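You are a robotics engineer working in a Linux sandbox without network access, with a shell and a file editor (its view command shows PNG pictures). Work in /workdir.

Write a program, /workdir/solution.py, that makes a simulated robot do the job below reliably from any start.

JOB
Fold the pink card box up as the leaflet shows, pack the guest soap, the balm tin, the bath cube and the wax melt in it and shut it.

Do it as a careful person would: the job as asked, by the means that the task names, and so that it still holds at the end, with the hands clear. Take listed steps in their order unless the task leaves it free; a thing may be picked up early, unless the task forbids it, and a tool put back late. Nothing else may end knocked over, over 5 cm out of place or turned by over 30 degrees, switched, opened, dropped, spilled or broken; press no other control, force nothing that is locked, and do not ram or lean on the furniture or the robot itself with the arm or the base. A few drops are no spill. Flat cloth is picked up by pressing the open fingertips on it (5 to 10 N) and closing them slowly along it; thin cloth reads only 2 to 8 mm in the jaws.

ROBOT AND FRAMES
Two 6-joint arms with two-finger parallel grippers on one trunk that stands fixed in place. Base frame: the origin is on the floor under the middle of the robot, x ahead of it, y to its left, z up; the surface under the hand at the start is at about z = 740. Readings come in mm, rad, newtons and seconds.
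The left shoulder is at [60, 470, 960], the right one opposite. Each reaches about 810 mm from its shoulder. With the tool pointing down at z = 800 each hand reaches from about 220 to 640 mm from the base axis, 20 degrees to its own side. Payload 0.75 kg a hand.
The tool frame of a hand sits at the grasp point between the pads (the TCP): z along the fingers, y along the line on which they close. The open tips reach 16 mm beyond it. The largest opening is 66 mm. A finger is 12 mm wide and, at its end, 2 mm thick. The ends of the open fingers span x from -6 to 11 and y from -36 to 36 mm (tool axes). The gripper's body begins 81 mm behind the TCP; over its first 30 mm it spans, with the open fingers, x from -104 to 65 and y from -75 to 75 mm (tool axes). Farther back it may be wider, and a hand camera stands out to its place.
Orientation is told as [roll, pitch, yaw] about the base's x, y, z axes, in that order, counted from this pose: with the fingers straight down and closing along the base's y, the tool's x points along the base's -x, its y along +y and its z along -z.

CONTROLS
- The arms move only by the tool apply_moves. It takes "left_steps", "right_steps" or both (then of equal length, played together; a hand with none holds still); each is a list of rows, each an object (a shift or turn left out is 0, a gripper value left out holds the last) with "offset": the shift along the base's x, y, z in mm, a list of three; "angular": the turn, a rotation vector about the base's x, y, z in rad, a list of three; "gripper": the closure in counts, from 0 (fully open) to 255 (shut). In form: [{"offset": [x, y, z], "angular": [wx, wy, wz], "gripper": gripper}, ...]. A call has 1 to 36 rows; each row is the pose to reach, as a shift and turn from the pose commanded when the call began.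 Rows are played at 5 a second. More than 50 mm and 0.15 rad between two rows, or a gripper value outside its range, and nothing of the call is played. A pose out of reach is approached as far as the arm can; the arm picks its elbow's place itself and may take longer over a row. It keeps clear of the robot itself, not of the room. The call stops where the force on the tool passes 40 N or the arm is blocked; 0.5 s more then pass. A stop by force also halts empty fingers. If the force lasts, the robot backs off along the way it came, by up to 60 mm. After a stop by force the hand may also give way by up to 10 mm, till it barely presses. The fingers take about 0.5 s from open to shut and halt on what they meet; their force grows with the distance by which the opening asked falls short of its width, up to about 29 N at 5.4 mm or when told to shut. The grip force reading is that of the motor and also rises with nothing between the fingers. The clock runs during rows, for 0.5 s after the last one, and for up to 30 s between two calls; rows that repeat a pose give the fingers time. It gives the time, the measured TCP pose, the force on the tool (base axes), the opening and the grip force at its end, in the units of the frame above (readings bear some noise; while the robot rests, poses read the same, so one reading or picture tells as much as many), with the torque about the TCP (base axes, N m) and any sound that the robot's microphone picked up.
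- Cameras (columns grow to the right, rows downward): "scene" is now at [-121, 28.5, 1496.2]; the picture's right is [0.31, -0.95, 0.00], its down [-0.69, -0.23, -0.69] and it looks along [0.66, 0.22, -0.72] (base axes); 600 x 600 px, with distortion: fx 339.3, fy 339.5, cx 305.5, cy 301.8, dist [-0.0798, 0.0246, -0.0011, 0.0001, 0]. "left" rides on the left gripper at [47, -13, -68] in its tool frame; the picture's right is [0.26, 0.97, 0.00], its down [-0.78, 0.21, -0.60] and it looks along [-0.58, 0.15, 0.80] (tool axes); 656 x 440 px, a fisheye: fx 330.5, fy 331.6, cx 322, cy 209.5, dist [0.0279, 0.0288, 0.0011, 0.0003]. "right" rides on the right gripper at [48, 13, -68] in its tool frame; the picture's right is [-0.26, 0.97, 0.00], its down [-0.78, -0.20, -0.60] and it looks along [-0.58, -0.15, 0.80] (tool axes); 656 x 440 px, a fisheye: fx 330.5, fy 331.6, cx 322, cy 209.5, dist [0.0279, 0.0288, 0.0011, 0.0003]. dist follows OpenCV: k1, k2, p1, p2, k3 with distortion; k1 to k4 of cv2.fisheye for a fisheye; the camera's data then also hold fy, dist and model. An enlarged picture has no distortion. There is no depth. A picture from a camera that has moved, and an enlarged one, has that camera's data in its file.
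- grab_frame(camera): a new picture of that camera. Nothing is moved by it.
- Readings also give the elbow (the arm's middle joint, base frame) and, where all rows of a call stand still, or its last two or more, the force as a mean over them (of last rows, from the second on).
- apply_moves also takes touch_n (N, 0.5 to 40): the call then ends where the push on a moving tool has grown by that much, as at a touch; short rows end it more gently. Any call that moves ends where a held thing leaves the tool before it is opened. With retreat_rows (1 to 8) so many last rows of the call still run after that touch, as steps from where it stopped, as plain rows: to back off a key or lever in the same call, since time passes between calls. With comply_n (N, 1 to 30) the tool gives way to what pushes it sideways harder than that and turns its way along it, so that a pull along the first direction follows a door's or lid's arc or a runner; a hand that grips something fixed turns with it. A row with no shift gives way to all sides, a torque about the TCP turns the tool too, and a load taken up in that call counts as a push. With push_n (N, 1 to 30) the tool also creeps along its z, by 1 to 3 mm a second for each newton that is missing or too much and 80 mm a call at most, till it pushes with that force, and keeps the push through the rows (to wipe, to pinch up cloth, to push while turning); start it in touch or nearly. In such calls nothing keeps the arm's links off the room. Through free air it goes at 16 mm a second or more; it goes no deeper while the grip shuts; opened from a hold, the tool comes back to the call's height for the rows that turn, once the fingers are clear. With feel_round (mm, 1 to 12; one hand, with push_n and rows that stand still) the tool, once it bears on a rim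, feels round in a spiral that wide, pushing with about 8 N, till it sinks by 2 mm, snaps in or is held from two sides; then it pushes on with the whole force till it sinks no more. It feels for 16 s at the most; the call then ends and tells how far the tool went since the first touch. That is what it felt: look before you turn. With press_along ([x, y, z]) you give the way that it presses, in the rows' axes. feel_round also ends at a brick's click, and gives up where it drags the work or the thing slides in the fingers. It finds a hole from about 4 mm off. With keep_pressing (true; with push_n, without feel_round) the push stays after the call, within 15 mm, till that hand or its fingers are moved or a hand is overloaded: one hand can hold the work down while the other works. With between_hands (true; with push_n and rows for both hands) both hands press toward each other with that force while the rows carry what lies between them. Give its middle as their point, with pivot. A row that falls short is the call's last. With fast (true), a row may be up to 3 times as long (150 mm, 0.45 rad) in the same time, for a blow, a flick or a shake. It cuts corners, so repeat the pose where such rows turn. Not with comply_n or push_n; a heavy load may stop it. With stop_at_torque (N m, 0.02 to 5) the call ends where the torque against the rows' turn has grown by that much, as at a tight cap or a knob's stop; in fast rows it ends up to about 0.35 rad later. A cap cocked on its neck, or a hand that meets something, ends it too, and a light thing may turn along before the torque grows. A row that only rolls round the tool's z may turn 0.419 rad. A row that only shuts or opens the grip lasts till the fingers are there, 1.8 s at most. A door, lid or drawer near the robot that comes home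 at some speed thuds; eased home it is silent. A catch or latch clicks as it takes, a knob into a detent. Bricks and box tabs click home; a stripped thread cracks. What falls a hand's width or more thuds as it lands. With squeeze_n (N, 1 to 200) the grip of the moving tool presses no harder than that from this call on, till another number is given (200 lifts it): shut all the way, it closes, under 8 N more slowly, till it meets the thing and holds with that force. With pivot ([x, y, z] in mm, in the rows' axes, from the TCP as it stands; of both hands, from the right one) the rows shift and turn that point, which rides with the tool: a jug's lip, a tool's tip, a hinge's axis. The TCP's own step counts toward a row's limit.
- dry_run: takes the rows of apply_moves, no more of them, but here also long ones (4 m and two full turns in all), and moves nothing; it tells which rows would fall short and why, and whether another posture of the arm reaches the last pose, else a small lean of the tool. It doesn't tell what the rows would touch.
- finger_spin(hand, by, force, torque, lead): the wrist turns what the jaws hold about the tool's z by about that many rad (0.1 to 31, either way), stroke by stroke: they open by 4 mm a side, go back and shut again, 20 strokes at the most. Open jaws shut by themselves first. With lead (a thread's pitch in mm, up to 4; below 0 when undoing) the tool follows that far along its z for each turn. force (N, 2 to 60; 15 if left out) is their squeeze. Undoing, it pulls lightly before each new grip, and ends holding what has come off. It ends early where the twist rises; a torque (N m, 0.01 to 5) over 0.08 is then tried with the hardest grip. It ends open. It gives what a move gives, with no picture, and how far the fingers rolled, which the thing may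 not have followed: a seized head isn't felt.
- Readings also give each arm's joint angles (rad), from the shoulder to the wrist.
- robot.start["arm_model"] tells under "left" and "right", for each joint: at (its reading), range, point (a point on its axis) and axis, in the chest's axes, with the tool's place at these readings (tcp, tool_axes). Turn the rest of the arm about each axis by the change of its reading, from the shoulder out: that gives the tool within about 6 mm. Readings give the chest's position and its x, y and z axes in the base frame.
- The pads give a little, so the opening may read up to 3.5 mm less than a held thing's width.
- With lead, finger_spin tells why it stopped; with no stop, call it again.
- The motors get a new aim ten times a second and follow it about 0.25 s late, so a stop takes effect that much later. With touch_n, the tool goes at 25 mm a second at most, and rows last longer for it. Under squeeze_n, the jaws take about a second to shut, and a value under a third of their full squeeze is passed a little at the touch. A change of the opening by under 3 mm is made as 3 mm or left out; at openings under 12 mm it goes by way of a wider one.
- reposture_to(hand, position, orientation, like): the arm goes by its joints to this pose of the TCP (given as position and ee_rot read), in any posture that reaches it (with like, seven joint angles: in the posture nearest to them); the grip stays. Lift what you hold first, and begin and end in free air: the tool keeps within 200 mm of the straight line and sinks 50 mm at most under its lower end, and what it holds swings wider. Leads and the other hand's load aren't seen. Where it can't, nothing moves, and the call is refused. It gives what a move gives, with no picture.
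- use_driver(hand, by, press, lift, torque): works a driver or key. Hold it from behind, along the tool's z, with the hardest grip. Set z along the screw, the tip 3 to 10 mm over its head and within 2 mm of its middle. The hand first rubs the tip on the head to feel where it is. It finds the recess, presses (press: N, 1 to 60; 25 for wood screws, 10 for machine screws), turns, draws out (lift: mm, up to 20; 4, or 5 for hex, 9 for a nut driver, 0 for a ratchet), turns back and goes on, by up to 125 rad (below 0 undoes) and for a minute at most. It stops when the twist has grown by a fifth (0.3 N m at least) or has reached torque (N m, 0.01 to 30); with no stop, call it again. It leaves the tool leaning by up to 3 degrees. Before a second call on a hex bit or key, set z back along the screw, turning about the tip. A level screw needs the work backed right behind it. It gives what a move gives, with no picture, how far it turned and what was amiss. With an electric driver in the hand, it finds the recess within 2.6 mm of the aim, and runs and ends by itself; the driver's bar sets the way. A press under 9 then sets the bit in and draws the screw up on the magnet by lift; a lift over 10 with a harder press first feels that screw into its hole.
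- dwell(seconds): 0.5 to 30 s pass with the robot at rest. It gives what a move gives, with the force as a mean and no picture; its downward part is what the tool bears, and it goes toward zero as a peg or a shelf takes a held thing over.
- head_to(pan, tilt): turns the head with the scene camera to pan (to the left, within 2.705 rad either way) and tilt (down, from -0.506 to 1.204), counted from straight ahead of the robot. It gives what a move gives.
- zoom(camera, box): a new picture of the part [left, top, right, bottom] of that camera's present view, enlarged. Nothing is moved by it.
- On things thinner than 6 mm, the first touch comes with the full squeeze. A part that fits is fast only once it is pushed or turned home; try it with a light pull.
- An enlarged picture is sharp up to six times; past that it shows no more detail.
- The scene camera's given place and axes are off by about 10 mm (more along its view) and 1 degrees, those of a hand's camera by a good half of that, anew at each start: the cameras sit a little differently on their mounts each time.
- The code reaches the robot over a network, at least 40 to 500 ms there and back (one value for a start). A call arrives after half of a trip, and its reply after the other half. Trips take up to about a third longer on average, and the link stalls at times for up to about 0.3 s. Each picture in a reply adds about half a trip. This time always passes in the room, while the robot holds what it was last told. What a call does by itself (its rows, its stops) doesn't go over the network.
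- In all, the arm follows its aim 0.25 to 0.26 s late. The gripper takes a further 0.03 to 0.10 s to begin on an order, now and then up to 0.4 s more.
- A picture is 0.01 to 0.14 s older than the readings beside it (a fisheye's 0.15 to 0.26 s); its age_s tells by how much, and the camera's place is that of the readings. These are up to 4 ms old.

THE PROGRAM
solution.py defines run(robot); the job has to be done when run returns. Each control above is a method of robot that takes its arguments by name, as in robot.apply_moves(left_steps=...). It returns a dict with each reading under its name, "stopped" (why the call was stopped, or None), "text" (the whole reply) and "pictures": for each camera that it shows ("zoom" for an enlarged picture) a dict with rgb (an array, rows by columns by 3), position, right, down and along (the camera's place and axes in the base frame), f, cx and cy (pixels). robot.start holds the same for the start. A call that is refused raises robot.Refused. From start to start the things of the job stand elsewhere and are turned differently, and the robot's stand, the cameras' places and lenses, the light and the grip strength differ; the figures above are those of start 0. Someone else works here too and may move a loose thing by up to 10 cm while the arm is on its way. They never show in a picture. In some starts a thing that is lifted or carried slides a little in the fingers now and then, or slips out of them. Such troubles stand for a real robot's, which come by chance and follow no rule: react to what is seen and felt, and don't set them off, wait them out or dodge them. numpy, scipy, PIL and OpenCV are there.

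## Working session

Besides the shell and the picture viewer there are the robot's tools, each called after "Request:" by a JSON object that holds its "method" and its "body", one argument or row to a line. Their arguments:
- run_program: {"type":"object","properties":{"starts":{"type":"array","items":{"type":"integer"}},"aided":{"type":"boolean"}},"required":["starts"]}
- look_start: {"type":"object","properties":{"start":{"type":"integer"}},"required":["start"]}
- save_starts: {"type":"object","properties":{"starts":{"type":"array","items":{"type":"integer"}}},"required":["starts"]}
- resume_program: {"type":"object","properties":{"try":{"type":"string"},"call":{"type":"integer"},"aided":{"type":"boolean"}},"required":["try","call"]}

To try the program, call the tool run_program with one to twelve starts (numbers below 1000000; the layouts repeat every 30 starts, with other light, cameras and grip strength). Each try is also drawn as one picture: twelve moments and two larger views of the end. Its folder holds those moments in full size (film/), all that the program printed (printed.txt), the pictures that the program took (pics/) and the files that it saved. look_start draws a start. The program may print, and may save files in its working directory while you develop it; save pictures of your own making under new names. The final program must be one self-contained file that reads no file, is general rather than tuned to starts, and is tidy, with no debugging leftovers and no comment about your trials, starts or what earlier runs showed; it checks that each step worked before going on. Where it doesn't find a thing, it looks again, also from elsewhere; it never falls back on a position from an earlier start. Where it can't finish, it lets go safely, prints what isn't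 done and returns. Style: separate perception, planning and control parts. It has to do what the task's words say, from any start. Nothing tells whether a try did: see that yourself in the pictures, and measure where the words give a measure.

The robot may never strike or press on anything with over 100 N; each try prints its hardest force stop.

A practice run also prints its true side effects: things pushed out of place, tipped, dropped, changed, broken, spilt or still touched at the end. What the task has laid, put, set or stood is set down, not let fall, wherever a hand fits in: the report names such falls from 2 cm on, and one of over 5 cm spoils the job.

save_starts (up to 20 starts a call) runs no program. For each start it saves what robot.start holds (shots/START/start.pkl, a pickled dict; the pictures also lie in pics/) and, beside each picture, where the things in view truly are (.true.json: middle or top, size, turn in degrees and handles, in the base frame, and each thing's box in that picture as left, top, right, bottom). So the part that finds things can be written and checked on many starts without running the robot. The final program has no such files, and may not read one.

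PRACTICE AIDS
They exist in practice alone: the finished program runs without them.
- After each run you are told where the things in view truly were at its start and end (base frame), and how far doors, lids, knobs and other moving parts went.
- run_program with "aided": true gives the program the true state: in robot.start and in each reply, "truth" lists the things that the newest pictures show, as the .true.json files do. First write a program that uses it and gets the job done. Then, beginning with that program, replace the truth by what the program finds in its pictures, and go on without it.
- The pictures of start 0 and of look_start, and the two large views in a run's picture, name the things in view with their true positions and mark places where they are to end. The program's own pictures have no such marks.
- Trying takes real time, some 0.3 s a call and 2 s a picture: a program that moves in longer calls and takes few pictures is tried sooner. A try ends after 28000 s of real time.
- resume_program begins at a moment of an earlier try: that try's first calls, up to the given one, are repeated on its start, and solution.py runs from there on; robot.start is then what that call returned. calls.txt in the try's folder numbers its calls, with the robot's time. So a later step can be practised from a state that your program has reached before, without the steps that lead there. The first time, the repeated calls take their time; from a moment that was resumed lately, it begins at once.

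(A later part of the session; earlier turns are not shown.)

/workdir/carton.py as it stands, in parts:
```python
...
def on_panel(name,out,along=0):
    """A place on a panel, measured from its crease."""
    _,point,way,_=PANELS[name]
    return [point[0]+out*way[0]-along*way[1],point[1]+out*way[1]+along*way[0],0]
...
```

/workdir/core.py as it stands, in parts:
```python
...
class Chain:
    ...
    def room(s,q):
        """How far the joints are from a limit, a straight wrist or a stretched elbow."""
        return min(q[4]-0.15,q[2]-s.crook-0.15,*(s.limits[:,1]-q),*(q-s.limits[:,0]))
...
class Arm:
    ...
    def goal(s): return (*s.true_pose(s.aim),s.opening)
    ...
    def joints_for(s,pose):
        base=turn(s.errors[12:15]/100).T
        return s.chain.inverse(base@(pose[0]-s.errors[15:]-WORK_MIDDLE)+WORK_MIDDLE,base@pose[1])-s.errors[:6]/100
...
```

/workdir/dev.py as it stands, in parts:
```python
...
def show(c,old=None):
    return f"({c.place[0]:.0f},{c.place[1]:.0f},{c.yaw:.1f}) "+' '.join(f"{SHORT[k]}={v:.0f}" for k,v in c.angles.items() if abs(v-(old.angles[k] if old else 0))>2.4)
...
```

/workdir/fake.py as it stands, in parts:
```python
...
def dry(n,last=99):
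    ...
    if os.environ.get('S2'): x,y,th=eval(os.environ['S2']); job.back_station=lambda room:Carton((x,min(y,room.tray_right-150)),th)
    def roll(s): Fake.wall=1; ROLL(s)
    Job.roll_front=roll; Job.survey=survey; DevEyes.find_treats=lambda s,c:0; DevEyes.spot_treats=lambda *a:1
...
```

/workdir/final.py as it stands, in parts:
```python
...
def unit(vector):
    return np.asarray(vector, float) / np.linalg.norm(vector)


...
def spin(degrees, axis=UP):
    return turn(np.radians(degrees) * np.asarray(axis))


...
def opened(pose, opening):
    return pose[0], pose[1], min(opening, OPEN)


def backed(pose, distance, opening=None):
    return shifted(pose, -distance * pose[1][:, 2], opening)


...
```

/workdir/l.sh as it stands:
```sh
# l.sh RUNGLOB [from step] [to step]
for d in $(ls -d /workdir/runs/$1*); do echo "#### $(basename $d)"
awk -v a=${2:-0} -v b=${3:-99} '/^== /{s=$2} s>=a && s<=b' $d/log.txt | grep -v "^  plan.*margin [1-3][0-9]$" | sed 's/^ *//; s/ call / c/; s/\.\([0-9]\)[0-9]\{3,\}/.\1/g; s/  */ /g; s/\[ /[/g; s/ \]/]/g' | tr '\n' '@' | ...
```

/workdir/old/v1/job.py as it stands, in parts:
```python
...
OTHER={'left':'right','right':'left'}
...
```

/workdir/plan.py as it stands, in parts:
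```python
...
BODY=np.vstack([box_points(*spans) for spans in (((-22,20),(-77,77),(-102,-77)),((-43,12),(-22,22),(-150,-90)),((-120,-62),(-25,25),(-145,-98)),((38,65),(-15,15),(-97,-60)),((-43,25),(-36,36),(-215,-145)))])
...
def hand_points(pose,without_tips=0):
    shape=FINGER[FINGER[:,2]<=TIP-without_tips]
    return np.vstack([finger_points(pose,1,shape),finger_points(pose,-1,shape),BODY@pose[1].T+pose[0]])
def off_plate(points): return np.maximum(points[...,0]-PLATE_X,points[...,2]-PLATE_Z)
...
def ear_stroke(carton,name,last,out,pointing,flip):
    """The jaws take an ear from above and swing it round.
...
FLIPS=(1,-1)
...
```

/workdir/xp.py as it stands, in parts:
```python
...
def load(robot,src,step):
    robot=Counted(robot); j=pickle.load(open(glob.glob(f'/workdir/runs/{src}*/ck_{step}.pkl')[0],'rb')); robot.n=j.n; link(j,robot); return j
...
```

Request:
{"method": "run_program", "body": {
  "starts": [34,35,36,37],
  "aided": true
}}

```text
start 34: the program ran to its end; ended at 682 s after 289 calls; force stops 0; side effects: none; picture: runs/083_start34/film.png
truly, at the start (base frame, mm): pink card box middle [402.0, -102.0, 741.0], turned -177.0 degrees; guest soap middle [331.0, 250.0, 757.0], turned -91.0 degrees; pink card box inside top [402.0, -104.0, 743.0], turned -177.0 degrees; balm tin middle [397.0, 222.0, 755.0], turned -95.0 degrees; bath cube middle [465.0, 247.0, 758.0], turned -102.0 degrees; wax melt middle [532.0, 222.0, 755.0], turned -89.0 degrees; pink card box right side middle [280.0, -109.0, 741.0], turned to 0.0 degrees (shut 90.0, open 0.0); pink card box front wall middle [395.0, 5.0, 741.0], turned to -0.0 degrees (shut 90.0, open 0.0); pink card box right front ear middle [274.0, -2.0, 741.0], turned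 to -0.0 degrees (shut 90.0, open 0.0); treat tray middle [430.0, 226.0, 745.0], turned -95.0 degrees; pink card box wall top middle [394.0, 34.0, 741.0], turned to -0.0 degrees (shut 90.0, open 0.0); pink card box inner wall middle [392.0, 62.0, 741.0], turned to -0.0 degrees (shut 90.0, open 0.0); pink card box back wall middle [408.0, -209.0, 741.0], turned to -0.0 degrees (shut 90.0, open 0.0); pink card box right back ear middle [286.0, -216.0, 741.0], turned to 0.0 degrees (shut 90.0, open 0.0); pink card box left side middle [524.0, -95.0, 741.0], turned to 0.0 degrees (shut 90.0, open 0.0); pink card box left front ear middle [517.0, 13.0, 741.0], turned to -0.0 degrees (shut 90.0, open 0.0)
truly, at the end (base frame, mm): pink card box middle [406.0, 3.0, 741.0], turned 158.0 degrees; guest soap middle [356.0, -11.0, 754.0], turned -111.0 degrees; balm tin middle [431.0, -41.0, 752.0], turned -118.0 degrees; wax melt middle [379.0, 43.0, 752.0], turned -113.0 degrees; treat tray middle [430.0, 226.0, 745.0], turned -95.0 degrees; purple t-shirt middle [625.0, 444.0, 780.0], its own corners (two of the hem, then the upper outer ends) [[621.0, 364.0, 746.0], [602.0, 439.0, 745.0], [723.0, 460.0, 745.0], [552.0, 383.0, 747.0]], the middle of its top edge [677.0, 534.0, 745.0], 17% lying open; returns basket middle [635.0, 435.0, 782.0], turned 0.0 degrees; blue jeans middle [631.0, -615.0, 780.0], its own corners (two of the hem, then the upper outer ends) [[500.0, -638.0, 785.0], [606.0, -714.0, 769.0], [710.0, -714.0, 746.0], [657.0, -616.0, 750.0]], the middle of its top edge [715.0, -629.0, 745.0], 22% lying open; orders basket middle [635.0, -615.0, 782.0], turned 0.0 degrees; pink card box wall top middle [436.0, 75.0, 793.0], turned to 80.0 degrees (shut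 90.0, open 0.0); pink card box left back ear middle [439.0, -96.0, 767.0], turned to 89.4 degrees (shut 90.0, open 0.0); pink card box back wall middle [375.0, -74.0, 767.0], turned to 87.6 degrees (shut 90.0, open 0.0); pink card box front wall middle [437.0, 78.0, 767.0], turned to 89.5 degrees (shut 90.0, open 0.0); pink card box inner wall middle [435.0, 72.0, 769.0], turned to 99.3 degrees (shut 90.0, open 0.0); pink card box lid flap middle [433.0, 68.0, 768.0], turned to 86.0 degrees (shut 90.0, open 0.0); pink card box right side middle [317.0, 40.0, 767.0], turned to 89.4 degrees (shut 90.0, open 0.0)
truly, parts that move: pink card box right side turns from 90 (shut) to 0 (open) degrees: 0 at the start, 0 to 161.3 on the way, 89.4 at the end; pink card box front wall turns from 90 (shut) to 0 (open) degrees: -0 at the start, -0 to 90.5 on the way, 89.5 at the end; pink card box right front ear turns from 90 (shut) to 0 (open) degrees: -0 at the start, -78.8 to 149.6 on the way, 89.6 at the end; pink card box wall top turns from 90 (shut) to 0 (open) degrees: -0 at the start, -0 to 96.8 on the way, 80 at the end; pink card box inner wall turns from 90 (shut) to 0 (open) degrees: -0 at the start, -0 to 109.7 on the way, 99.3 at the end; pink card box back wall turns from 90 (shut) to 0 (open) degrees: -0 at the start, -2.5 to 90.5 on the way, 87.6 at the end; pink card box right back ear turns from 90 (shut) to 0 (open) degrees: 0 at the start, -78.8 to 162.6 on the way, 89.6 at the end; pink card box left side turns from 90 (shut) to 0 (open) degrees: 0 at the start, 0 to 158.5 on the way, 89.4 at the end

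start 35: the program ran to its end; ended at 748 s after 338 calls; force stops 0; side effects: none; picture: runs/083_start35/film.png
truly, at the start (base frame, mm): pink card box middle [441.0, -62.0, 741.0], turned -158.0 degrees; guest soap middle [389.0, 265.0, 757.0], turned -76.0 degrees; pink card box inside top [442.0, -64.0, 743.0], turned -158.0 degrees; balm tin middle [459.0, 255.0, 755.0], turned -80.0 degrees; bath cube middle [519.0, 296.0, 758.0], turned -87.0 degrees; wax melt middle [590.0, 289.0, 755.0], turned -74.0 degrees; pink card box right front ear middle [288.0, -9.0, 741.0], turned to -0.0 degrees (shut 90.0, open 0.0); pink card box right side middle [328.0, -109.0, 741.0], turned to 0.0 degrees (shut 90.0, open 0.0); pink card box front wall middle [400.0, 37.0, 741.0], turned to -0.0 degrees (shut 90.0, open 0.0); pink card box wall top middle [389.0, 64.0, 741.0], turned to -0.0 degrees (shut 90.0, open 0.0); pink card box right back ear middle [369.0, -208.0, 741.0], turned to 0.0 degrees (shut 90.0, open 0.0); pink card box inner wall middle [379.0, 90.0, 741.0], turned to -0.0 degrees (shut 90.0, open 0.0); pink card box back wall middle [482.0, -161.0, 741.0], turned to -0.0 degrees (shut 90.0, open 0.0); treat tray middle [490.0, 267.0, 745.0], turned -80.0 degrees; pink card box left front ear middle [513.0, 84.0, 741.0], turned to -0.0 degrees (shut 90.0, open 0.0); pink card box left side middle [554.0, -16.0, 741.0], turned to 0.0 degrees (shut 90.0, open 0.0)
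truly, at the end (base frame, mm): pink card box middle [412.0, 4.0, 741.0], turned 158.0 degrees; balm tin middle [433.0, -37.0, 752.0], turned -102.0 degrees; wax melt middle [384.0, 39.0, 752.0], turned -111.0 degrees; treat tray middle [490.0, 267.0, 745.0], turned -80.0 degrees; purple t-shirt middle [675.0, 494.0, 780.0], its own corners (two of the hem, then the upper outer ends) [[671.0, 414.0, 746.0], [652.0, 489.0, 745.0], [773.0, 510.0, 745.0], [602.0, 433.0, 747.0]], the middle of its top edge [727.0, 584.0, 745.0], 17% lying open; blue jeans middle [681.0, -565.0, 780.0], its own corners (two of the hem, then the upper outer ends) [[550.0, -588.0, 785.0], [656.0, -664.0, 769.0], [760.0, -664.0, 746.0], [707.0, -566.0, 750.0]], the middle of its top edge [765.0, -579.0, 745.0], 22% lying open; orders basket middle [685.0, -565.0, 782.0], turned 0.0 degrees; pink card box left back ear middle [446.0, -94.0, 767.0], turned to 89.6 degrees (shut 90.0, open 0.0); pink card box wall top middle [441.0, 77.0, 793.0], turned to 79.3 degrees (shut 90.0, open 0.0); returns basket middle [685.0, 485.0, 782.0], turned 0.0 degrees; pink card box back wall middle [381.0, -72.0, 767.0], turned to 87.6 degrees (shut 90.0, open 0.0); pink card box front wall middle [442.0, 80.0, 767.0], turned to 89.5 degrees (shut 90.0, open 0.0); pink card box inner wall middle [440.0, 74.0, 769.0], turned to 99.7 degrees (shut 90.0, open 0.0); pink card box lid flap middle [438.0, 69.0, 768.0], turned to 86.2 degrees (shut 90.0, open 0.0); pink card box right side middle [322.0, 40.0, 767.0], turned to 89.5 degrees (shut 90.0, open 0.0); pink card box right lid wing middle [324.0, 35.0, 771.0], turned to 87.9 degrees (shut 90.0, open 0.0)
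truly, parts that move: pink card box right front ear turns from 90 (shut) to 0 (open) degrees: -0 at the start, -78.3 to 152 on the way, 89.6 at the end; pink card box right side turns from 90 (shut) to 0 (open) degrees: 0 at the start, 0 to 161 on the way, 89.5 at the end; pink card box front wall turns from 90 (shut) to 0 (open) degrees: -0 at the start, -0 to 90.5 on the way, 89.5 at the end; pink card box wall top turns from 90 (shut) to 0 (open) degrees: -0 at the start, -0.1 to 88.1 on the way, 79.3 at the end; pink card box right back ear turns from 90 (shut) to 0 (open) degrees: 0 at the start, -78.3 to 159.8 on the way, 89.7 at the end; pink card box inner wall turns from 90 (shut) to 0 (open) degrees: -0 at the start, -0 to 111.1 on the way, 99.7 at the end; pink card box back wall turns from 90 (shut) to 0 (open) degrees: -0 at the start, -3.5 to 87.6 on the way, 87.6 at the end; pink card box left front ear turns from 90 (shut) to 0 (open) degrees: -0 at the start, -74.4 to 150.9 on the way, 89.6 at the end

start 36: the program ran to its end; ended at 657 s after 292 calls; force stops 4, the hardest at 40 N; side effects: none; picture: runs/083_start36/film.png
truly, at the start (base frame, mm): pink card box middle [420.0, -54.0, 741.0], turned 152.0 degrees; guest soap middle [350.0, 292.0, 757.0], turned -86.0 degrees; pink card box inside top [419.0, -55.0, 743.0], turned 152.0 degrees; balm tin middle [419.0, 271.0, 755.0], turned -90.0 degrees; bath cube middle [484.0, 301.0, 758.0], turned -97.0 degrees; wax melt middle [552.0, 282.0, 755.0], turned -84.0 degrees; treat tray middle [451.0, 277.0, 745.0], turned -90.0 degrees; pink card box right side middle [313.0, 5.0, 741.0], turned to 0.0 degrees (shut 90.0, open 0.0); pink card box right back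 ear middle [262.0, -89.0, 741.0], turned to 0.0 degrees (shut 90.0, open 0.0); pink card box right front ear middle [364.0, 99.0, 741.0], turned to -0.0 degrees (shut 90.0, open 0.0); pink card box back wall middle [369.0, -148.0, 741.0], turned to -0.0 degrees (shut 90.0, open 0.0); pink card box right lid wing middle [221.0, -187.0, 741.0], turned to 0.0 degrees (shut 90.0, open 0.0); pink card box front wall middle [471.0, 41.0, 741.0], turned to -0.0 degrees (shut 90.0, open 0.0); pink card box lid middle [321.0, -238.0, 741.0], turned to -0.0 degrees (shut 90.0, open 0.0); pink card box wall top middle [485.0, 66.0, 741.0], turned to -0.0 degrees (shut 90.0, open 0.0); pink card box inner wall middle [498.0, 91.0, 741.0], turned to -0.0 degrees (shut 90.0, open 0.0)
truly, at the end (base frame, mm): pink card box middle [401.0, -46.0, 741.0], turned -149.0 degrees; guest soap middle [350.0, 292.0, 757.0], turned -86.0 degrees; pink card box inside top [402.0, -48.0, 743.0], turned -149.0 degrees; balm tin middle [419.0, 271.0, 755.0], turned -90.0 degrees; bath cube middle [484.0, 301.0, 758.0], turned -97.0 degrees; wax melt middle [552.0, 282.0, 755.0], turned -84.0 degrees; pink card box right lid wing middle [411.0, -282.0, 770.0], turned to 0.1 degrees (shut 90.0, open 0.0); treat tray middle [451.0, 277.0, 745.0], turned -90.0 degrees; pink card box lid flap middle [552.0, -300.0, 803.0], turned to 0.9 degrees (shut 90.0, open 0.0); pink card box right back ear middle [354.0, -193.0, 765.0], turned to -33.6 degrees (shut 90.0, open 0.0); pink card box lid middle [505.0, -222.0, 768.0], turned to 20.6 degrees (shut 90.0, open 0.0); purple t-shirt middle [625.0, 494.0, 780.0], its own corners (two of the hem, then the upper outer ends) [[621.0, 414.0, 746.0],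 [602.0, 489.0, 745.0], [723.0, 510.0, 745.0], [552.0, 433.0, 747.0]], the middle of its top edge [677.0, 584.0, 745.0], 17% lying open; blue jeans middle [631.0, -565.0, 780.0], its own corners (two of the hem, then the upper outer ends) [[500.0, -588.0, 785.0], [606.0, -664.0, 769.0], [710.0, -664.0, 746.0], [657.0, -566.0, 750.0]], the middle of its top edge [715.0, -579.0, 745.0], 22% lying open; orders basket middle [635.0, -565.0, 782.0], turned 0.0 degrees; returns basket middle [635.0, 485.0, 782.0], turned 0.0 degrees; pink card box back wall middle [456.0, -139.0, 741.0], turned to -0.0 degrees (shut 90.0, open 0.0)
truly, parts that move: pink card box right side turns from 90 (shut) to 0 (open) degrees: 0 at the start, 0 to 159.5 on the way, 83.3 at the end; pink card box right back ear turns from 90 (shut) to 0 (open) degrees: 0 at the start, -71.8 to 1.3 on the way, -33.6 at the end; pink card box right front ear turns from 90 (shut) to 0 (open) degrees: -0 at the start, -71.8 to 150.6 on the way, 81.5 at the end; pink card box back wall turns from 90 (shut) to 0 (open) degrees: -0 at the start, -2.7 to 7.9 on the way, -0 at the end; pink card box right lid wing turns from 90 (shut) to 0 (open) degrees: 0 at the start, 0 to 0.1 on the way, 0.1 at the end; pink card box front wall turns from 90 (shut) to 0 (open) degrees: -0 at the start, -0.1 to 91 on the way, 49.2 at the end; pink card box lid turns from 90 (shut) to 0 (open) degrees: -0 at the start, -0 to 72.8 on the way, 20.6 at the end; pink card box wall top turns from 90 (shut) to 0 (open) degrees: -0 at the start, -0.1 to 76.2 on the way, 29.2 at the end

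start 37: the program ran to its end; ended at 355 s after 151 calls; force stops 0; side effects: none; picture: runs/083_start37/film.png
truly, at the start (base frame, mm): pink card box middle [408.0, -66.0, 741.0], turned -180.0 degrees; guest soap middle [395.0, 257.0, 757.0], turned -91.0 degrees; pink card box inside top [408.0, -68.0, 743.0], turned -180.0 degrees; balm tin middle [461.0, 229.0, 755.0], turned -95.0 degrees; bath cube middle [529.0, 253.0, 758.0], turned -102.0 degrees; wax melt middle [595.0, 227.0, 755.0], turned -89.0 degrees; pink card box right side middle [286.0, -67.0, 741.0], turned to 0.0 degrees (shut 90.0, open 0.0); treat tray middle [493.0, 232.0, 745.0], turned -95.0 degrees; pink card box right front ear middle [286.0, 40.0, 741.0], turned to -0.0 degrees (shut 90.0, open 0.0); pink card box right back ear middle [287.0, -174.0, 741.0], turned to 0.0 degrees (shut 90.0, open 0.0); purple t-shirt middle [625.0, 444.0, 780.0], its own corners (two of the hem, then the upper outer ends) [[621.0, 364.0, 746.0], [602.0, 439.0, 745.0], [723.0, 460.0, 745.0], [552.0, 383.0, 747.0]], the middle of its top edge [677.0, 534.0, 745.0], 17% lying open; pink card box front wall middle [408.0, 41.0, 741.0], turned to -0.0 degrees (shut 90.0, open 0.0); pink card box back wall middle [409.0, -174.0, 741.0], turned to -0.0 degrees (shut 90.0, open 0.0); pink card box wall top middle [408.0, 70.0, 741.0], turned to -0.0 degrees (shut 90.0, open 0.0); returns basket middle [635.0, 435.0, 782.0], turned 0.0 degrees; pink card box inner wall middle [408.0, 98.0, 741.0], turned to -0.0 degrees (shut 90.0, open 0.0)
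truly, at the end (base frame, mm): pink card box middle [357.0, -59.0, 742.0], turned -148.0 degrees; guest soap middle [395.0, 257.0, 757.0], turned -91.0 degrees; pink card box inside top [358.0, -61.0, 743.0], turned -148.0 degrees; balm tin middle [461.0, 229.0, 755.0], turned -95.0 degrees; bath cube middle [529.0, 253.0, 758.0], turned -102.0 degrees; wax melt middle [595.0, 227.0, 755.0], turned -89.0 degrees; pink card box right lid wing middle [371.0, -295.0, 767.0], turned to 0.1 degrees (shut 90.0, open 0.0); pink card box lid flap middle [513.0, -312.0, 798.0], turned to 1.1 degrees (shut 90.0, open 0.0); pink card box right back ear middle [311.0, -207.0, 765.0], turned to -36.1 degrees (shut 90.0, open 0.0); pink card box lid middle [464.0, -234.0, 766.0], turned to 18.9 degrees (shut 90.0, open 0.0); treat tray middle [493.0, 232.0, 745.0], turned -95.0 degrees; purple t-shirt middle [625.0, 444.0, 780.0], its own corners (two of the hem, then the upper outer ends) [[621.0, 364.0, 746.0], [602.0, 439.0, 745.0], [723.0, 460.0, 745.0], [552.0, 383.0, 747.0]], the middle of its top edge [677.0, 534.0, 745.0], 17% lying open; pink card box back wall middle [413.0, -151.0, 741.0], turned to -0.0 degrees (shut 90.0, open 0.0); returns basket middle [635.0, 435.0, 782.0], turned 0.0 degrees; pink card box right side middle [272.0, -112.0, 767.0], turned to 82.7 degrees (shut 90.0, open 0.0); blue jeans middle [631.0, -615.0, 780.0], its own corners (two of the hem, then the upper outer ends) [[500.0, -638.0, 785.0], [606.0, -714.0, 769.0], [710.0, -714.0, 746.0], [657.0, -616.0, 750.0]], the middle of its top edge [715.0, -629.0, 745.0], 22% lying open
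truly, parts that move: pink card box right side turns from 90 (shut) to 0 (open) degrees: 0 at the start, -2.1 to 160.6 on the way, 82.7 at the end; pink card box right front ear turns from 90 (shut) to 0 (open) degrees: -0 at the start, -76.1 to -0 on the way, -35.7 at the end; pink card box right back ear turns from 90 (shut) to 0 (open) degrees: 0 at the start, -76.1 to 4.1 on the way, -36.1 at the end; pink card box front wall turns from 90 (shut) to 0 (open) degrees: -0 at the start, -0 to 0.8 on the way, 0 at the end; pink card box back wall turns from 90 (shut) to 0 (open) degrees: -0 at the start, -3 to 6.5 on the way, -0 at the end; pink card box wall top turns from 90 (shut) to 0 (open) degrees: -0 at the start, -0.1 to 0.8 on the way, -0 at the end; pink card box inner wall turns from 90 (shut) to 0 (open) degrees: -0 at the start, -0 to 0.6 on the way, 0 at the end; pink card box lid flap turns from 90 (shut) to 0 (open) degrees: 0 at the start, 0 to 2.7 on the way, 1.1 at the end
```

```bash
cd /workdir && sed -i 's/def roll(s): Fake.wall=1; ROLL(s)/def roll(s): Fake.wall=1; return ROLL(s)/' fake.py; bash l.sh 083 | cut -c1-1800
```

```text
#### 083_start34
== 0 c0 t 0 ; calibration [2.7 1.5 0.7 1.1 0.8 1.4 1.1 1.4 24.5 2.6 1.5 1.2] ; calibration [2.7 1.5 0.7 1.1 0.8 1.4 1. 1.1 0.9 2.1 1.1] ; room edge 255.0 leaflet 630.0 tray [433.8 227.5 748.] 176.0 right 152 (403,-101,3.6)  ; gauge 
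== 1 c33 t 85.7 ; 39 (378,-56,28.3) 
== 2 c39 t 109.4 ; 42 (378,-56,28.3)  ; 49 (378,-56,28.3) L=5  ; 56 (378,-56,28.2) L=29 
== 3 c56 t 140.3 ; 62 (377,-54,28.5) tilt=10 L=11  ; grip left 4.3 lag 3.0 ; 69 (376,-53,28.4) tilt=-0 L=20 fs=56  ; 71 (378,-53,28.7) tilt=21 fw=2 nw=-3 ERR d(2.2,0.3,-0.1)  ; grip right 3.5 lag 1.7 ; 79 (377,-58,29.4) tilt=1 fw=-1 ns=56 nw=-0  ; 81 (378,-59,29.2) 
== 4 c81 t 202.8 ; 85 (378,-59,29.2)  ; 92 (378,-58,29.1) ns=80 nfe=-15 nbe=-15  ; 99 (379,-58,29.1) ns=90 nfe=-40 nbe=-40 
== 5 c99 t 236.0 ; 107 (379,-58,29.1) fs=84 ffe=-34 fbe=-34 
== 6 c107 t 258.1 ; grip left 2.0 lag 1.4 ; 113 (379,-58,28.7) nfe=76 
== 7 c113 t 279.2 ; grip left 2.0 lag 1.1 ; 119 (378,-58,29.1) ffe=77 
== 8 c119 t 297.5 ; 125 (377,-60,28.9) tilt=8 L=8 ERR d(1.6,-0.2,-0.1)  ; grip left 3.2 lag 1.4 ; 132 (376,-60,29.2) tilt=0 F=15 T=18 I=18 L=18 ERR d(1.8,0.3,-0.3)  ; 137 (375,-60,29.5) F=21 T=36 I=8 ns=82 
== 9 c137 t 337.1 ; 142 (375,-60,29.4) F=51 T=55 I=21 ERR I+9  ; width 9.6 ; width 10.7  ; text: heard: click, click ; 152 (375,-59,29.2) F=74 T=80 I=100 fs=90 ffe=90 ns=89 nfe=90 ERR F-16 
== 10 c152 t 363.4 ; grip left 8.5 lag 1.8 ; 159 (409,1,-21.6) F=90 
== 11 c159 t 378.8 ; 163 (409,1,-21.5)  ; grip left 2.0 lag 0.8 ; 169 (408,2,-21.6) nbe=85 
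== 12 c169 t 411.5 ; 175 (409,-0,-21.6)  ; grip right 2.0 lag 1.1 ; 181 (409,-1,-22.0) fbe=84 fbe~ ; 183 (409,-1,-22.0) 
== 13 c183 t 447.7
== 14 c183 t 447.7 ; 188 (409,1,-22.6)  ; grip right 2.0 lag 1.4 ; 195 (409,0,-22.7) B=24 L=25 
== 15 c195 t 472.5 ; grip right 2.0 lag 1.8 ; 201 (409,0,-22.6) fw=55 
== 16 c201 t 488.4 ; grip right 2.0 lag 2.3 ; 209 (409,-0,-22.4) B=3 L=7 nw=84 
== 17 c209 t 513.4 ; grip right 2.0 lag 3.2 ; 215 (409,-0,-22.6) fw=87 
== 18 c215 t 531.6 ; grip right 2.2 lag 3.6 ; 223 (408,-2,-23.1) B=25 L=15 P=43 
== 19 c223 t 550.0 ; 226 (407,0,-23.0)  ; treat guest soap [331.2 248.1 768.] 88.0 1.51 ; treat balm tin [397.2 221.1 765.] 0.0 1.65 ; treat bath cube [464.7 246.6 770.] 76.0 1.57 ; treat wax melt [530.7 221.1 764.] 92.0 1.46 ; treat guest soap [333.2 250.1 768.] 84.0 1.50 ; held guest soap 39.4 ; put 39.4 3.5 ; treat balm tin [400.7 221.6 765.] 0.0 1.62 ; held balm tin 40.7 ; put 40.7 3.2 ; treat bath cube [466.7 248.6 770.] 76.0 1.52 ; held bath cube 37.4 ; put 37.4 0.8 ; treat wax melt [532.7 221.6 764.] 92.0 1.49 ; held wax melt 35.2 ; put 35.2 1.7 ; 268 (407,0,-23.0)  ; treat guest soap [353.7 -12.8 768.] 68.0 1.34 ; treat balm tin [427.2 -42.8 765.] 0.0 1.68 ; treat bath cube [449.7 8.2 770.] 72.0 1.46 ; treat wax melt [376.2 41.2 764.] 64.0 1.30
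== 20 c269 t 641.0 ; 274 (407,0,-22.9) B=91 L=62  ; 289 (408,3,-22.1) B=87 L=93 P=88 L~
== 21 c289 t 682.0
#### 083_start35
== 0 c0 t 0 ; calibration [1.7 1.3 2.4 1.9 0.7 1.2 0.6 1.2 1.5 0.5 1.3 1.1] ; room edge 305.0 leaflet 680.0 tray [483.6 262.1 748.] 10.0 right 172 (441,-67,22.1)  ; gauge d(0.7,4.4,0.3) 
== 1 c32 t 88.2 ; 37 (408,-37,35.0) 
== 2 c37 t 105.9 ; 40 (408,-38,35.0)  ; 47 (408,-38,34.9)  ; 54 (408,-38,34.9) L=29 
== 3 c54 t 137.1 ; 60 (406,-36,35.3) tilt=8 L=9  ; grip left 8.4 lag 2.3 ; 70 (394,-42,33.3) tilt=-0 L=21 fs=53  ; 72 (383,-44,34.6) tilt=19 fs=56  ; grip right 4.0 lag 1.2 ; 80 (389,-48,34.3) tilt=0 L=21 fs=45 fw=-5 ns=58  ; 82 (391,-51,35.3) ns=49 
== 4 c82 t 200.3 ; 86 (391,-51,35.3)  ; 93 (391,-51,35.3) ns=82 nfe=-36 nbe=-36 nfe~ ; 100 (391,-51,35.3) ns=90 nfe=-41 nbe=-41 
== 5 c100 t 231.0 ; F105l=32 ; 108 (391,-51,35.3) fs=83 ffe=-35 fbe=-36 
== 6 c108 t 252.2 ; grip left 2.1 lag 1.0 ; 114 (392,-51,35.0) ns=87 nfe=77 
== 7 c114 t 272.7 ; grip left 2.1 lag 2.0 ; 120 (392,-50,35.0) ffe=78 
== 8 c120 t 290.2 ; 126 (391,-53,35.1) tilt=4 L=5  ; !! SETBACK the blank did not rise ; 131 (391,-53,34.8) tilt=-0 T=-3 L=11  ; 135 (391,-53,34.8) L=13  ; 142 (391,-53,34.8) L=29  ; 148 (390,-50,34.7) tilt=8 L=9  ; grip left 3.6 lag 2.7 ; 154 (393,-52,34.9) tilt=0 F=15 T=17 I=16 L=19  ; 159 (393,-52,35.0) F=23 T=35 I=8 ns=82 
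== 9 c159 t 371.3 ; plan left (-10, 1) margin 5 ; 164 (393,-52,35.0) F=55 T=54 I=19 ERR I+10  ; width 9.7 ; width 10.5  ; width 11.3  ; width 11.3  ; width 11.3  ; 186 (394,-50,34.4) F=72 T=84 I=104 fs=90 ffe=90 ns=88 nfe=90 ERR F-17 T+7  ; grip left 8.4 lag 2.5 ; text: heard: click, click ; width 9.0 heard: click, click ; 194 (392,-49,34.4) F=90 
== 10 c194 t 427.7 ; grip left 8.4 lag 2.1 ; 199 (411,-1,-21.7) T=80 I=100 
== 11 c199 t 436.9 ; 203 (411,-1,-21.7)  ; grip left 2.1 lag 1.9 ; 209 (411,-0,-21.9) nbe=83 
== 12 c209 t 468.2 ; 215 (412,-2,-21.9)  ; grip right 2.1 lag 2.1 ; 221 (413,-4,-22.7) fbe=84 fbe~ ; 223 (413,-4,-22.7) 
== 13 c223 t 502.4
== 14 c223 t 502.4 ; F227l=32 ; 228 (412,-1,-23.4)  ; grip right 2.1 lag 2.3 ; 234 (413,-3,-23.6) B=24 L=26 
== 15 c234 t 524.0 ; grip right 2.1 lag 1.7 ; 240 (414,-4,-23.3) fw=55 
== 16 c240 t 539.3 ; grip right 2.1 lag 2.0 ; 248 (415,-5,-22.9) B=4 L=6 nw=83 
== 17 c248 t 562.6 ; grip right 2.1 lag 2.3 ; 254 (415,-5,-22.9) fw=88 
== 18 c254 t 579.4 ; grip right 2.1 lag 2.8 ; 262 (414,-7,-23.2) B=25 L=16 P=43 
== 19 c262 t 596.0 ; 265 (412,-3,-23.1)  ; treat guest soap [390.3 259.7 768.] 104.0 1.51 ; treat balm tin [460.8 249.2 765.] 0.0 1.68 ; treat bath cube [519.3 289.7 770.] 96.0 1.55 ; treat wax melt [589.8 282.2 764.] 104.0 1.42 ; treat guest soap [390.8 261.7 768.] 104.0 1.45 ; held guest soap 39.3 ; put 39.3 3.7 ; treat balm tin [464.3 251.2 765.] 0.0 1.51 ; held balm tin 40.3 ; put 40.3 3.6 ; plan left (0, 90, 10, -1) margin 9 ; treat bath cube [521.3 293.2 770.] 92.0 1.57 ; held bath cube 37.6 ; put 37.2 3.8 ; treat wax melt [588.8 290.2 764.] 100.0 1.24 ; !! SETBACK the wax melt has moved ; 304 (412,-3,-23.1)  ; 305 (412,-3,-23.1)  ; treat guest soap [357.2 -20.9 768.] 64.0 1.50 ; treat balm tin [429.2 -44.9 765.]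 0.0 1.66 ; treat bath cube [454.7 1.6 770.] 68.0 1.48 ; treat wax melt [589.7 283.6 764.] 104.0 1.42 ; treat wax melt [590.2 287.1 764.] 100.0 1.40 ; held wax melt 35.3 ; put 35.3 3.7 ; 317 (412,-3,-23.1)  ; treat guest soap [357.1 -20.9 768.] 64.0 1.36 ; treat balm tin [429.1 -44.9 765.] 0.0 1.65 ; treat bath cube [454.6 1.6 770.] 68.0 1.49 ; treat wax melt [381.1 31.6 764.] 64.0 1.29
== 20 c318 t 709.2 ; 323 (412,-3,-23.0) B=86 L=69 nbe=86  ; 338 (412,0,-22.2) L=95 P=88 
== 21 c338 t 748.0
#### 083_start36
== 0 c0 t 0 ; calibration [0.6 1.7 0.6 0.6 2.4 1.2 0.6 0.8 0.9 1. 1. 1.4] ; room edge 250.0 leaflet 625.0 tray [448.6 277. 748.] 0.0 right 212 (417,-54,-28.2)  ; gauge d(3.4,0.5,-0.2) 
== 1 c35 t 99.5 ; 40 (364,-32,9.1)  ; 45 (367,-42,28.5) 
== 2 c45 t 129.8 ; 48 (367,-43,28.6)  ; 55 (367,-43,28.6) L=7  ; 62 (367,-44,28.5) L=30 
== 3 c62 t 160.5 ; 68 (367,-41,28.1) tilt=10 L=10  ; grip left 3.8 lag 3.8 ; 75 (368,-37,27.7) tilt=-0 L=20 fs=56  ; 77 (372,-37,27.2) tilt=21 fw=2 nw=-5 ERR d(3.9,0.2,-0.2)  ; grip right 2.6 lag 4.8 ; 85 (369,-32,28.0) tilt=-0 fw=-2 ns=56 nw=1 ns~ ; 87 (368,-32,27.9) 
== 4 c87 t 223.1 ; 91 (368,-32,28.0)  ; 98 (369,-32,27.9) ns=83 nfe=-35 nbe=-35 
== 5 c98 t 246.2 ; F102l=31 ; 105 (369,-32,27.9) fs=85 ffe=-36 fbe=-37 
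== 6 c105 t 263.5 ; plan left (34, 10, -120, 1) margin 7 ; grip left 1.9 lag 1.1 ; 111 (369,-32,27.9) nfe=77 
== 7 c111 t 284.7 ; grip left 1.9 lag 1.3 ; 117 (369,-32,27.9) ffe=78 
== 8 c117 t 302.9 ; 123 (366,-35,27.9) tilt=7 L=8  ; grip left 2.2 lag 1.2 ; 130 (367,-34,27.9) tilt=0 F=15 T=18 I=18 L=18 ERR d(1.8,0.3,-0.3)  ; 135 (366,-35,28.1) F=21 T=38 I=9 
== 9 c135 t 341.7 ; plan left (-10, 1) margin 8 ; 140 (367,-35,28.1) F=52 T=57 I=21 ERR I+9  ; text: stopped in row 3 (left hand): the held thing left the tool; the commanded pose is now the measured one ; text: stopped in row 4 (left hand): the held thing left the tool; the commanded pose is now the measured one ; !! SETBACK stopped in row 4 (left hand): the held thing left the tool; the commanded pose is now the measured one ; 149 (376,-54,28.0) F=48 T=61 I=29  ; plan left (1, 0, 0, 90) margin 5 ; 156 (376,-40,29.6) ERR T+23 I-23  ; plan right (0, 30, 60, 0) margin 6 ; 161 (376,-40,29.6) ERR T+24 I-23  ; 167 (376,-40,29.6) F=61 I=32 ERR T+23 I-22  ; width 9.6 ; width 9.9  ; width 10.6  ; width 10.6  ; width 10.6  ; 189 (377,-37,29.0) F=51 T=26 I=96 fs=90 ffe=90 nfe=90 ERR T-12 I+27 ffe+7 nfe+7  ; 193 (377,-37,29.0) F=60 T=48 fs=85 ERR T+9 I+25  ; F194l=32 ; text: left hand out of reach, approached as far as the arm can: row 1 (row 1: the arm can't take that pose from this posture; short by 0.0 mm and 0.07 rad) ; width 9.0 ; text: stopped in row 3 (left hand): the force on the tool passed its limit at 40 N (the readings are from after the stop); the commanded pose is now the measured one ; width 10.2  ; width 9.9  ; width 9.9  ; width 10.2  ; !! SETBACK the carton cannot be made out ; 226 (377,-29,29.3) F=51 T=26 I=80 fbe=-32  ; 229 (377,-29,29.3) ERR I+10 ffe+7 nfe+8  ; 232 (377,-29,29.3) F=64 T=48 ERR T+10 I+9  ;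 text: stopped in row 12 (left hand): the force on the tool passed its limit at 40 N (the readings are from after the stop); the commanded pose is now the measured one ; !! SETBACK stopped in row 12 (left hand): the force on the tool passed its limit at 40 N (the readings are from after the stop); the commanded pose is now the measured one ; 238 (380,-29,28.9
#### 083_start37
== 0 c0 t 0 ; calibration [4.3 1. 1.6 2.8 1.3 1.6 1.1 2. 1.8 1. 1.4 1.3] ; room edge 255.0 leaflet 610.0 tray [493.5 227.6 748.] 176.0 right 152 (411,-72,0.1)  ; gauge d(-3.0,5.3,0.3) 
== 1 c35 t 99.2 ; 40 (359,-56,24.4)  ; 45 (360,-59,29.5) 
== 2 c45 t 123.4 ; 48 (360,-61,29.6)  ; 55 (361,-61,29.6) L=3  ; 62 (361,-62,29.5) L=29 
== 3 c62 t 153.9 ; 68 (361,-60,29.4) tilt=6 L=6  ; grip left 7.1 lag 2.2 ; 78 (360,-71,29.2) tilt=-0 L=19 fs=56  ; 80 (359,-79,31.3) tilt=18 L=22 ERR nfe+20  ; grip right 3.7 lag 2.0 ; 89 (366,-84,29.6) tilt=-0 L=19 ns=56 ERR nfe+11 ns~ ; 91 (365,-85,29.7) ns=54 ERR nfe+11 ns~
== 4 c91 t 222.7 ; 95 (365,-85,29.7)  ; plan left (10, 90, 150) margin 8 ; text: left hand out of reach, approached as far as the arm can: row 1 (row 1: the arm would meet the robot's body; short by 12.0 mm and 0.0 rad) ; !! SETBACK a pose was out of reach ; 104 (364,-86,29.6)  ; 109 (363,-60,31.4)  ; 112 (363,-60,31.5)  ; F116l=33 ; 119 (364,-60,31.5) ns=82 nfe=-38 nbe=-36 nfe~
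== 5 c119 t 284.7 ; 126 (364,-60,31.5) fs=83 ffe=-33 fbe=-35 
== 6 c126 t 300.4 ; !! SETBACK the left hand has no room ; 131 (363,-62,31.5)  ; 134 (363,-62,31.5)  ; !! SETBACK the left hand has no room ; 139 (361,-63,31.5) I=5  ; 142 (361,-63,31.5) ERR T-7  ; !! SETBACK the left hand has no room ; 147 (360,-64,31.4)  ; !! UNFINISHED folding the near front ear
```

```bash
cd /workdir && for r in 050 051 052; do echo "## $r"; cat runs/${r}*/log.txt | cut -c1-190 | head -30; done; bash l.sh 083_start36 9 9 | cut -c1700-3000
```

```text
## 050
== roll at call 181
  plan left [0.0, -0.17, 1.0] margin 15
    lag l [ 0.8  3.1 -2.2] w 10.0
    lag l [ 0.9  3.4 -0.3] w 9.6
    189 (400,-28,0) th33.5 tilt(0,0) fw=62 wt=55 iw=63 fs=90 ffe=88 ns=90 nfe=88
== lock at call 189
    lag l [ 0.3 -1.8  2.7] w 0.0
    193 (400,-28,0) th33.5 tilt(0,0) fw=49 wt=54 iw=64 ffe=87 nfe=87
    lag l [ 0.5 -0.5 -1.1] w 0.0
    195 (400,-28,0) th33.5 tilt(0,0) fw=48 wt=56 iw=67
    lag l [ 0.6 -0.4 -1.2] w 0.0
    197 (400,-28,0) th33.5 tilt(0,0) wt=54 iw=68
== station at call 197
  plan left [-0.26, 1.0] margin 15
  !! route right (30, 0) -1
  !! room left 0.08 [  43.9   18.8  111.3   69.7   30.6 -170.3]
  !! room left -0.06 [  43.9   22.   112.3   76.8   29.3 -178.5]
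## 051
== roll at call 181
  plan left [0.0, -0.17, 1.0] margin 15
    lag l [ 0.9  3.2 -2.6] w 10.4
    lag l [ 0.9  2.7 -1. ] w 9.6
    188 (400,-28,1) th33.5 tilt(0,1) fw=90 wt=76 iw=104 bw=1 fs=90 ffe=90 ns=90 nfe=90
     fine [ 90.5  76.5 103.9] w 9.6 grip 29.4
== lock at call 188
    lag l [ 0.9  2.7 -3.3] w 10.0
    190 (400,-28,0) th33.4 tilt(0,0) wt=78 iw=103 bw=0
     fine [ 90.5  77.8 102.6] w 10.0 grip 19.1
    lag l [ 1.   2.8 -3.3] w 10.4
    192 (400,-28,0) th33.5 tilt(0,0) 
     fine [ 90.5  78.  102.3] w 10.4 grip 12.2
    lag l [ 1.   2.8 -3.3] w 10.4
    194 (400,-28,0) th33.5 tilt(0,0) 
     fine [ 90.5  78.2 102.2] w 10.4 grip 9.7
    196 (400,-28,1) th33.5 tilt(-0,1) bw=1
     fine [ 90.5  78.2 102.2] w 9.6 grip 12.5
  plan right [-75.0, 0.87, -1.77, 1.57] margin 29
    lag r [-1.2  2.5  0.8] w 0.0
    203 (400,-30,2) th33.9 tilt(-0,1) 
     fine [ 90.3  78.2 102.2] w 9.6 grip 11.8
    lag r [-2.3  2.3 -4.5] w 0.0
    205 (401,-31,4) th33.5 tilt(2,-0) bw=-0
     fine [ 90.5  78.3 102.1] w 10.0 grip 13.5
    lag r [-3.2  1.9 -5.4] w 0.0
    207 (401,-31,4) th33.7 tilt(2,-0) 
     fine [ 90.5  78.7 101.7] w 10.0 grip 13.5
    lag l [-1.   0.4  0.4] w 10.4
    209 (401,-31,4) th33.9 tilt(3,-0) bw=-1
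## 052
== roll at call 181
  plan left [0.0, -0.17, 1.0] margin 15
    lag l [ 0.8  3.2 -2.4] w 9.6
    lag l [ 0.9  3.9 -0.9] w 9.6
    188 (399,-27,1) th33.6 tilt(-0,0) fw=90 wt=68 iw=112 fs=90 ffe=90 ns=90 nfe=90
     fine [ 90.5  68.5 111.5] w 9.6 grip 28.5
== lock at call 188
    lag l [ 0.9  3.8 -1.7] w 10.0
    lag l [ 0.9  3.8 -1.7] w 10.0
    lag l [ 0.9  3.8 -1.8] w 10.4
    lag l [ 0.9  3.9 -2. ] w 10.8
    193 (400,-27,0) th33.6 tilt(0,0) wt=71 iw=109
     fine [ 90.5  70.8 109.2] w 10.8 grip 3.5
    195 (400,-27,0) th33.5 tilt(0,0) fw=90 wt=70
     fine [ 89.8  69.5 109. ] w 39.6 grip 0.2
    lag l [-1.6 -0.3  1.5] w 0.0
    198 (400,-27,0) th33.5 tilt(0,0) 
     fine [ 89.8  69.5 108.9] w 0.0 grip 20.6
    lag l [-1.3  0.2  0.2] w 0.0
    200 (400,-27,0) th33.5 tilt(0,0) 
     fine [ 89.8  69.7 108.6] w 0.0 grip 19.9
    lag l [-1.2  0.2  0.1] w 0.0
    202 (400,-27,0) th33.5 tilt(0,0) 
     fine [ 89.8  69.8 108.5] w 0.0 grip 20.0
    204 (400,-27,0) th33.5 tilt(0,0) 
     fine [ 89.8  69.6 108.6] w 0.0 grip 20.4
== station at call 204
  plan left [0.0, 1.0] margin 30
    lag l [-1.1 -8.7 16.1] w 6.0
    211 (397,-24,1) th-20.0 tilt(-0,-1) fw=0 wt=60 iw=88 bw=-2 ffe=79 nfe=79

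the readings are from after the stop); the commanded pose is now the measured one ; 238 (380,-29,28.9) F=51 T=27 I=77  ; 241 (380,-29,28.9) ERR I+7 ffe+7 nfe+8  ; 244 (380,-29,28.9) F=59 T=39 ERR ffe+6  ; text: stopped in row 14 (left hand): the force on the tool passed its limit at 40 N (the readings are from after the stop); the commanded pose is now the measured one ; !! SETBACK stopped in row 14 (left hand): the force on the tool passed its limit at 40 N (the readings are from after the stop); the commanded pose is now the measured one ; 250 (381,-28,28.5) F=51 T=27  ; 253 (381,-28,28.5) ERR I+7 ffe+7 nfe+8  ; 256 (381,-28,28.5) F=62 T=39  ; F257l=37 ; F258l=35 ; text: left hand out of reach, approached as far as the arm can: row 1 (row 1: the arm can't take that pose from this posture; short by 0.0 mm and 0.07 rad) ; text: left hand out of reach, approached as far as the arm can: row 1 (row 1: the arm can't take that pose from this posture; short by 0.0 mm and 0.087 rad) ; text: left hand out of reach, approached as far as the arm can: row 1 (row 1: the arm can't take that pose from this posture; short by 0.0 mm and 0.087 rad) ; text: left hand out of reach, approached as far as the arm can: row 1 (row 1: the arm can't take that pose from this posture; short by 0.0 mm and 0.0
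```

```bash
cd /workdir && cat > tmp/s3.py <<'E'
import sys; sys.path.insert(0,'/workdir')
from dev import *
def why(j,hand,poses,avoid=()):
    tree=cKDTree(np.vstack([j.plan.obstacles,hand_points(j.arms[OTHER[hand]].goal()),*avoid])); arm=j.arms[hand]
    qs=[arm.joints_for(p) for p in poses]; r=[arm.chain.room(q) for q in qs]; q=qs[int(np.argmin(r))]
    lim=np.r_[q[4]-.15,q[2]-arm.chain.crook-.15,arm.chain.limits[:,1]-q,q-arm.chain.limits[:,0]]
    P=[hand_points(p,20) for p in poses]
    return dict(joint=round(150*min(r)),which=int(lim.argmin()),plate=round(min(2*off_plate(p).min() for p in P)),table=round(min(2.5*(p[-len(BODY):,2].min()-TABLE-3) for p in P)),obst=round(min(1.5*(tree.query(p)[0].min()-4) for p in P)),jump=round(np.abs(np.diff(qs,axis=0)).max(),1))
if __name__=='__main__':
  j=pickle.load(open(f'/workdir/runs/083_start37/ck_6.pkl','rb')); c=j.carton; name='near front ear'; print(show(c),np.round(j.arms['left'].errors,1))
  away=unit((c.at(name,on_panel(name,0))-j.arms['left'].chain.shoulder)*[1,1,0]); res=[]
  for out,lean,swing,flip in product((45,34,25),(0,10,20,30,40),range(-180,180,20),FLIPS):
    path=ear_stroke(c,name,150,out,tan(lean)*spin(swing)@away-UP,flip)[0]; w=why(j,'left',[backed(path[0],45,30),opened(path[0],30)]+path[::2])
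    res.append((min(w['joint'],w['plate'],w['obst'],-100 if w['jump']>2 else 99),(out,lean,swing,flip),w))
  for r in sorted(res,key=lambda r:-r[0])[:14]: print(r)
E
python3 tmp/s3.py; python3 lk.py 083_start37 2 600 126 119
```

```text
(364,-60,31.5) L=19 fs=83 ffe=-33 fbe=-35 ns=82 nfe=-38 nbe=-36 [-4.1 -0.5 -0.4 13.6 -1.8  1.9 -0.6  0.4 -0.   5.   0.  -7.7 -0.4  0.3
 -0.   1.1  2.2  1.6]
(4, (25, 10, -80, 1), {'joint': 7, 'which': 3, 'plate': 4, 'table': 255, 'obst': 47, 'jump': np.float64(0.6)})
(2, (25, 10, 160, 1), {'joint': 12, 'which': 3, 'plate': 2, 'table': 263, 'obst': 51, 'jump': np.float64(0.5)})
(-1, (25, 10, -180, 1), {'joint': -1, 'which': 3, 'plate': 9, 'table': 255, 'obst': 42, 'jump': np.float64(0.5)})
(-1, (25, 10, -60, 1), {'joint': 16, 'which': 3, 'plate': -1, 'table': 250, 'obst': 56, 'jump': np.float64(0.6)})
(-4, (25, 0, -180, 1), {'joint': 26, 'which': 3, 'plate': -4, 'table': 262, 'obst': 63, 'jump': np.float64(0.5)})
(-4, (25, 0, -160, 1), {'joint': 26, 'which': 3, 'plate': -4, 'table': 262, 'obst': 63, 'jump': np.float64(0.5)})
(-4, (25, 0, -140, 1), {'joint': 26, 'which': 3, 'plate': -4, 'table': 262, 'obst': 63, 'jump': np.float64(0.5)})
(-4, (25, 0, -120, 1), {'joint': 26, 'which': 3, 'plate': -4, 'table': 262, 'obst': 63, 'jump': np.float64(0.5)})
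(-4, (25, 0, -100, 1), {'joint': 26, 'which': 3, 'plate': -4, 'table': 262, 'obst': 63, 'jump': np.float64(0.5)})
(-4, (25, 0, -80, 1), {'joint': 26, 'which': 3, 'plate': -4, 'table': 262, 'obst': 63, 'jump': np.float64(0.5)})
(-4, (25, 0, -60, 1), {'joint': 26, 'which': 3, 'plate': -4, 'table': 262, 'obst': 63, 'jump': np.float64(0.5)})
(-4, (25, 0, -40, 1), {'joint': 26, 'which': 3, 'plate': -4, 'table': 262, 'obst': 63, 'jump': np.float64(0.5)})
(-4, (25, 0, -20, 1), {'joint': 26, 'which': 3, 'plate': -4, 'table': 262, 'obst': 63, 'jump': np.float64(0.5)})
(-4, (25, 0, 0, 1), {'joint': 26, 'which': 3, 'plate': -4, 'table': 262, 'obst': 63, 'jump': np.float64(0.5)})
```

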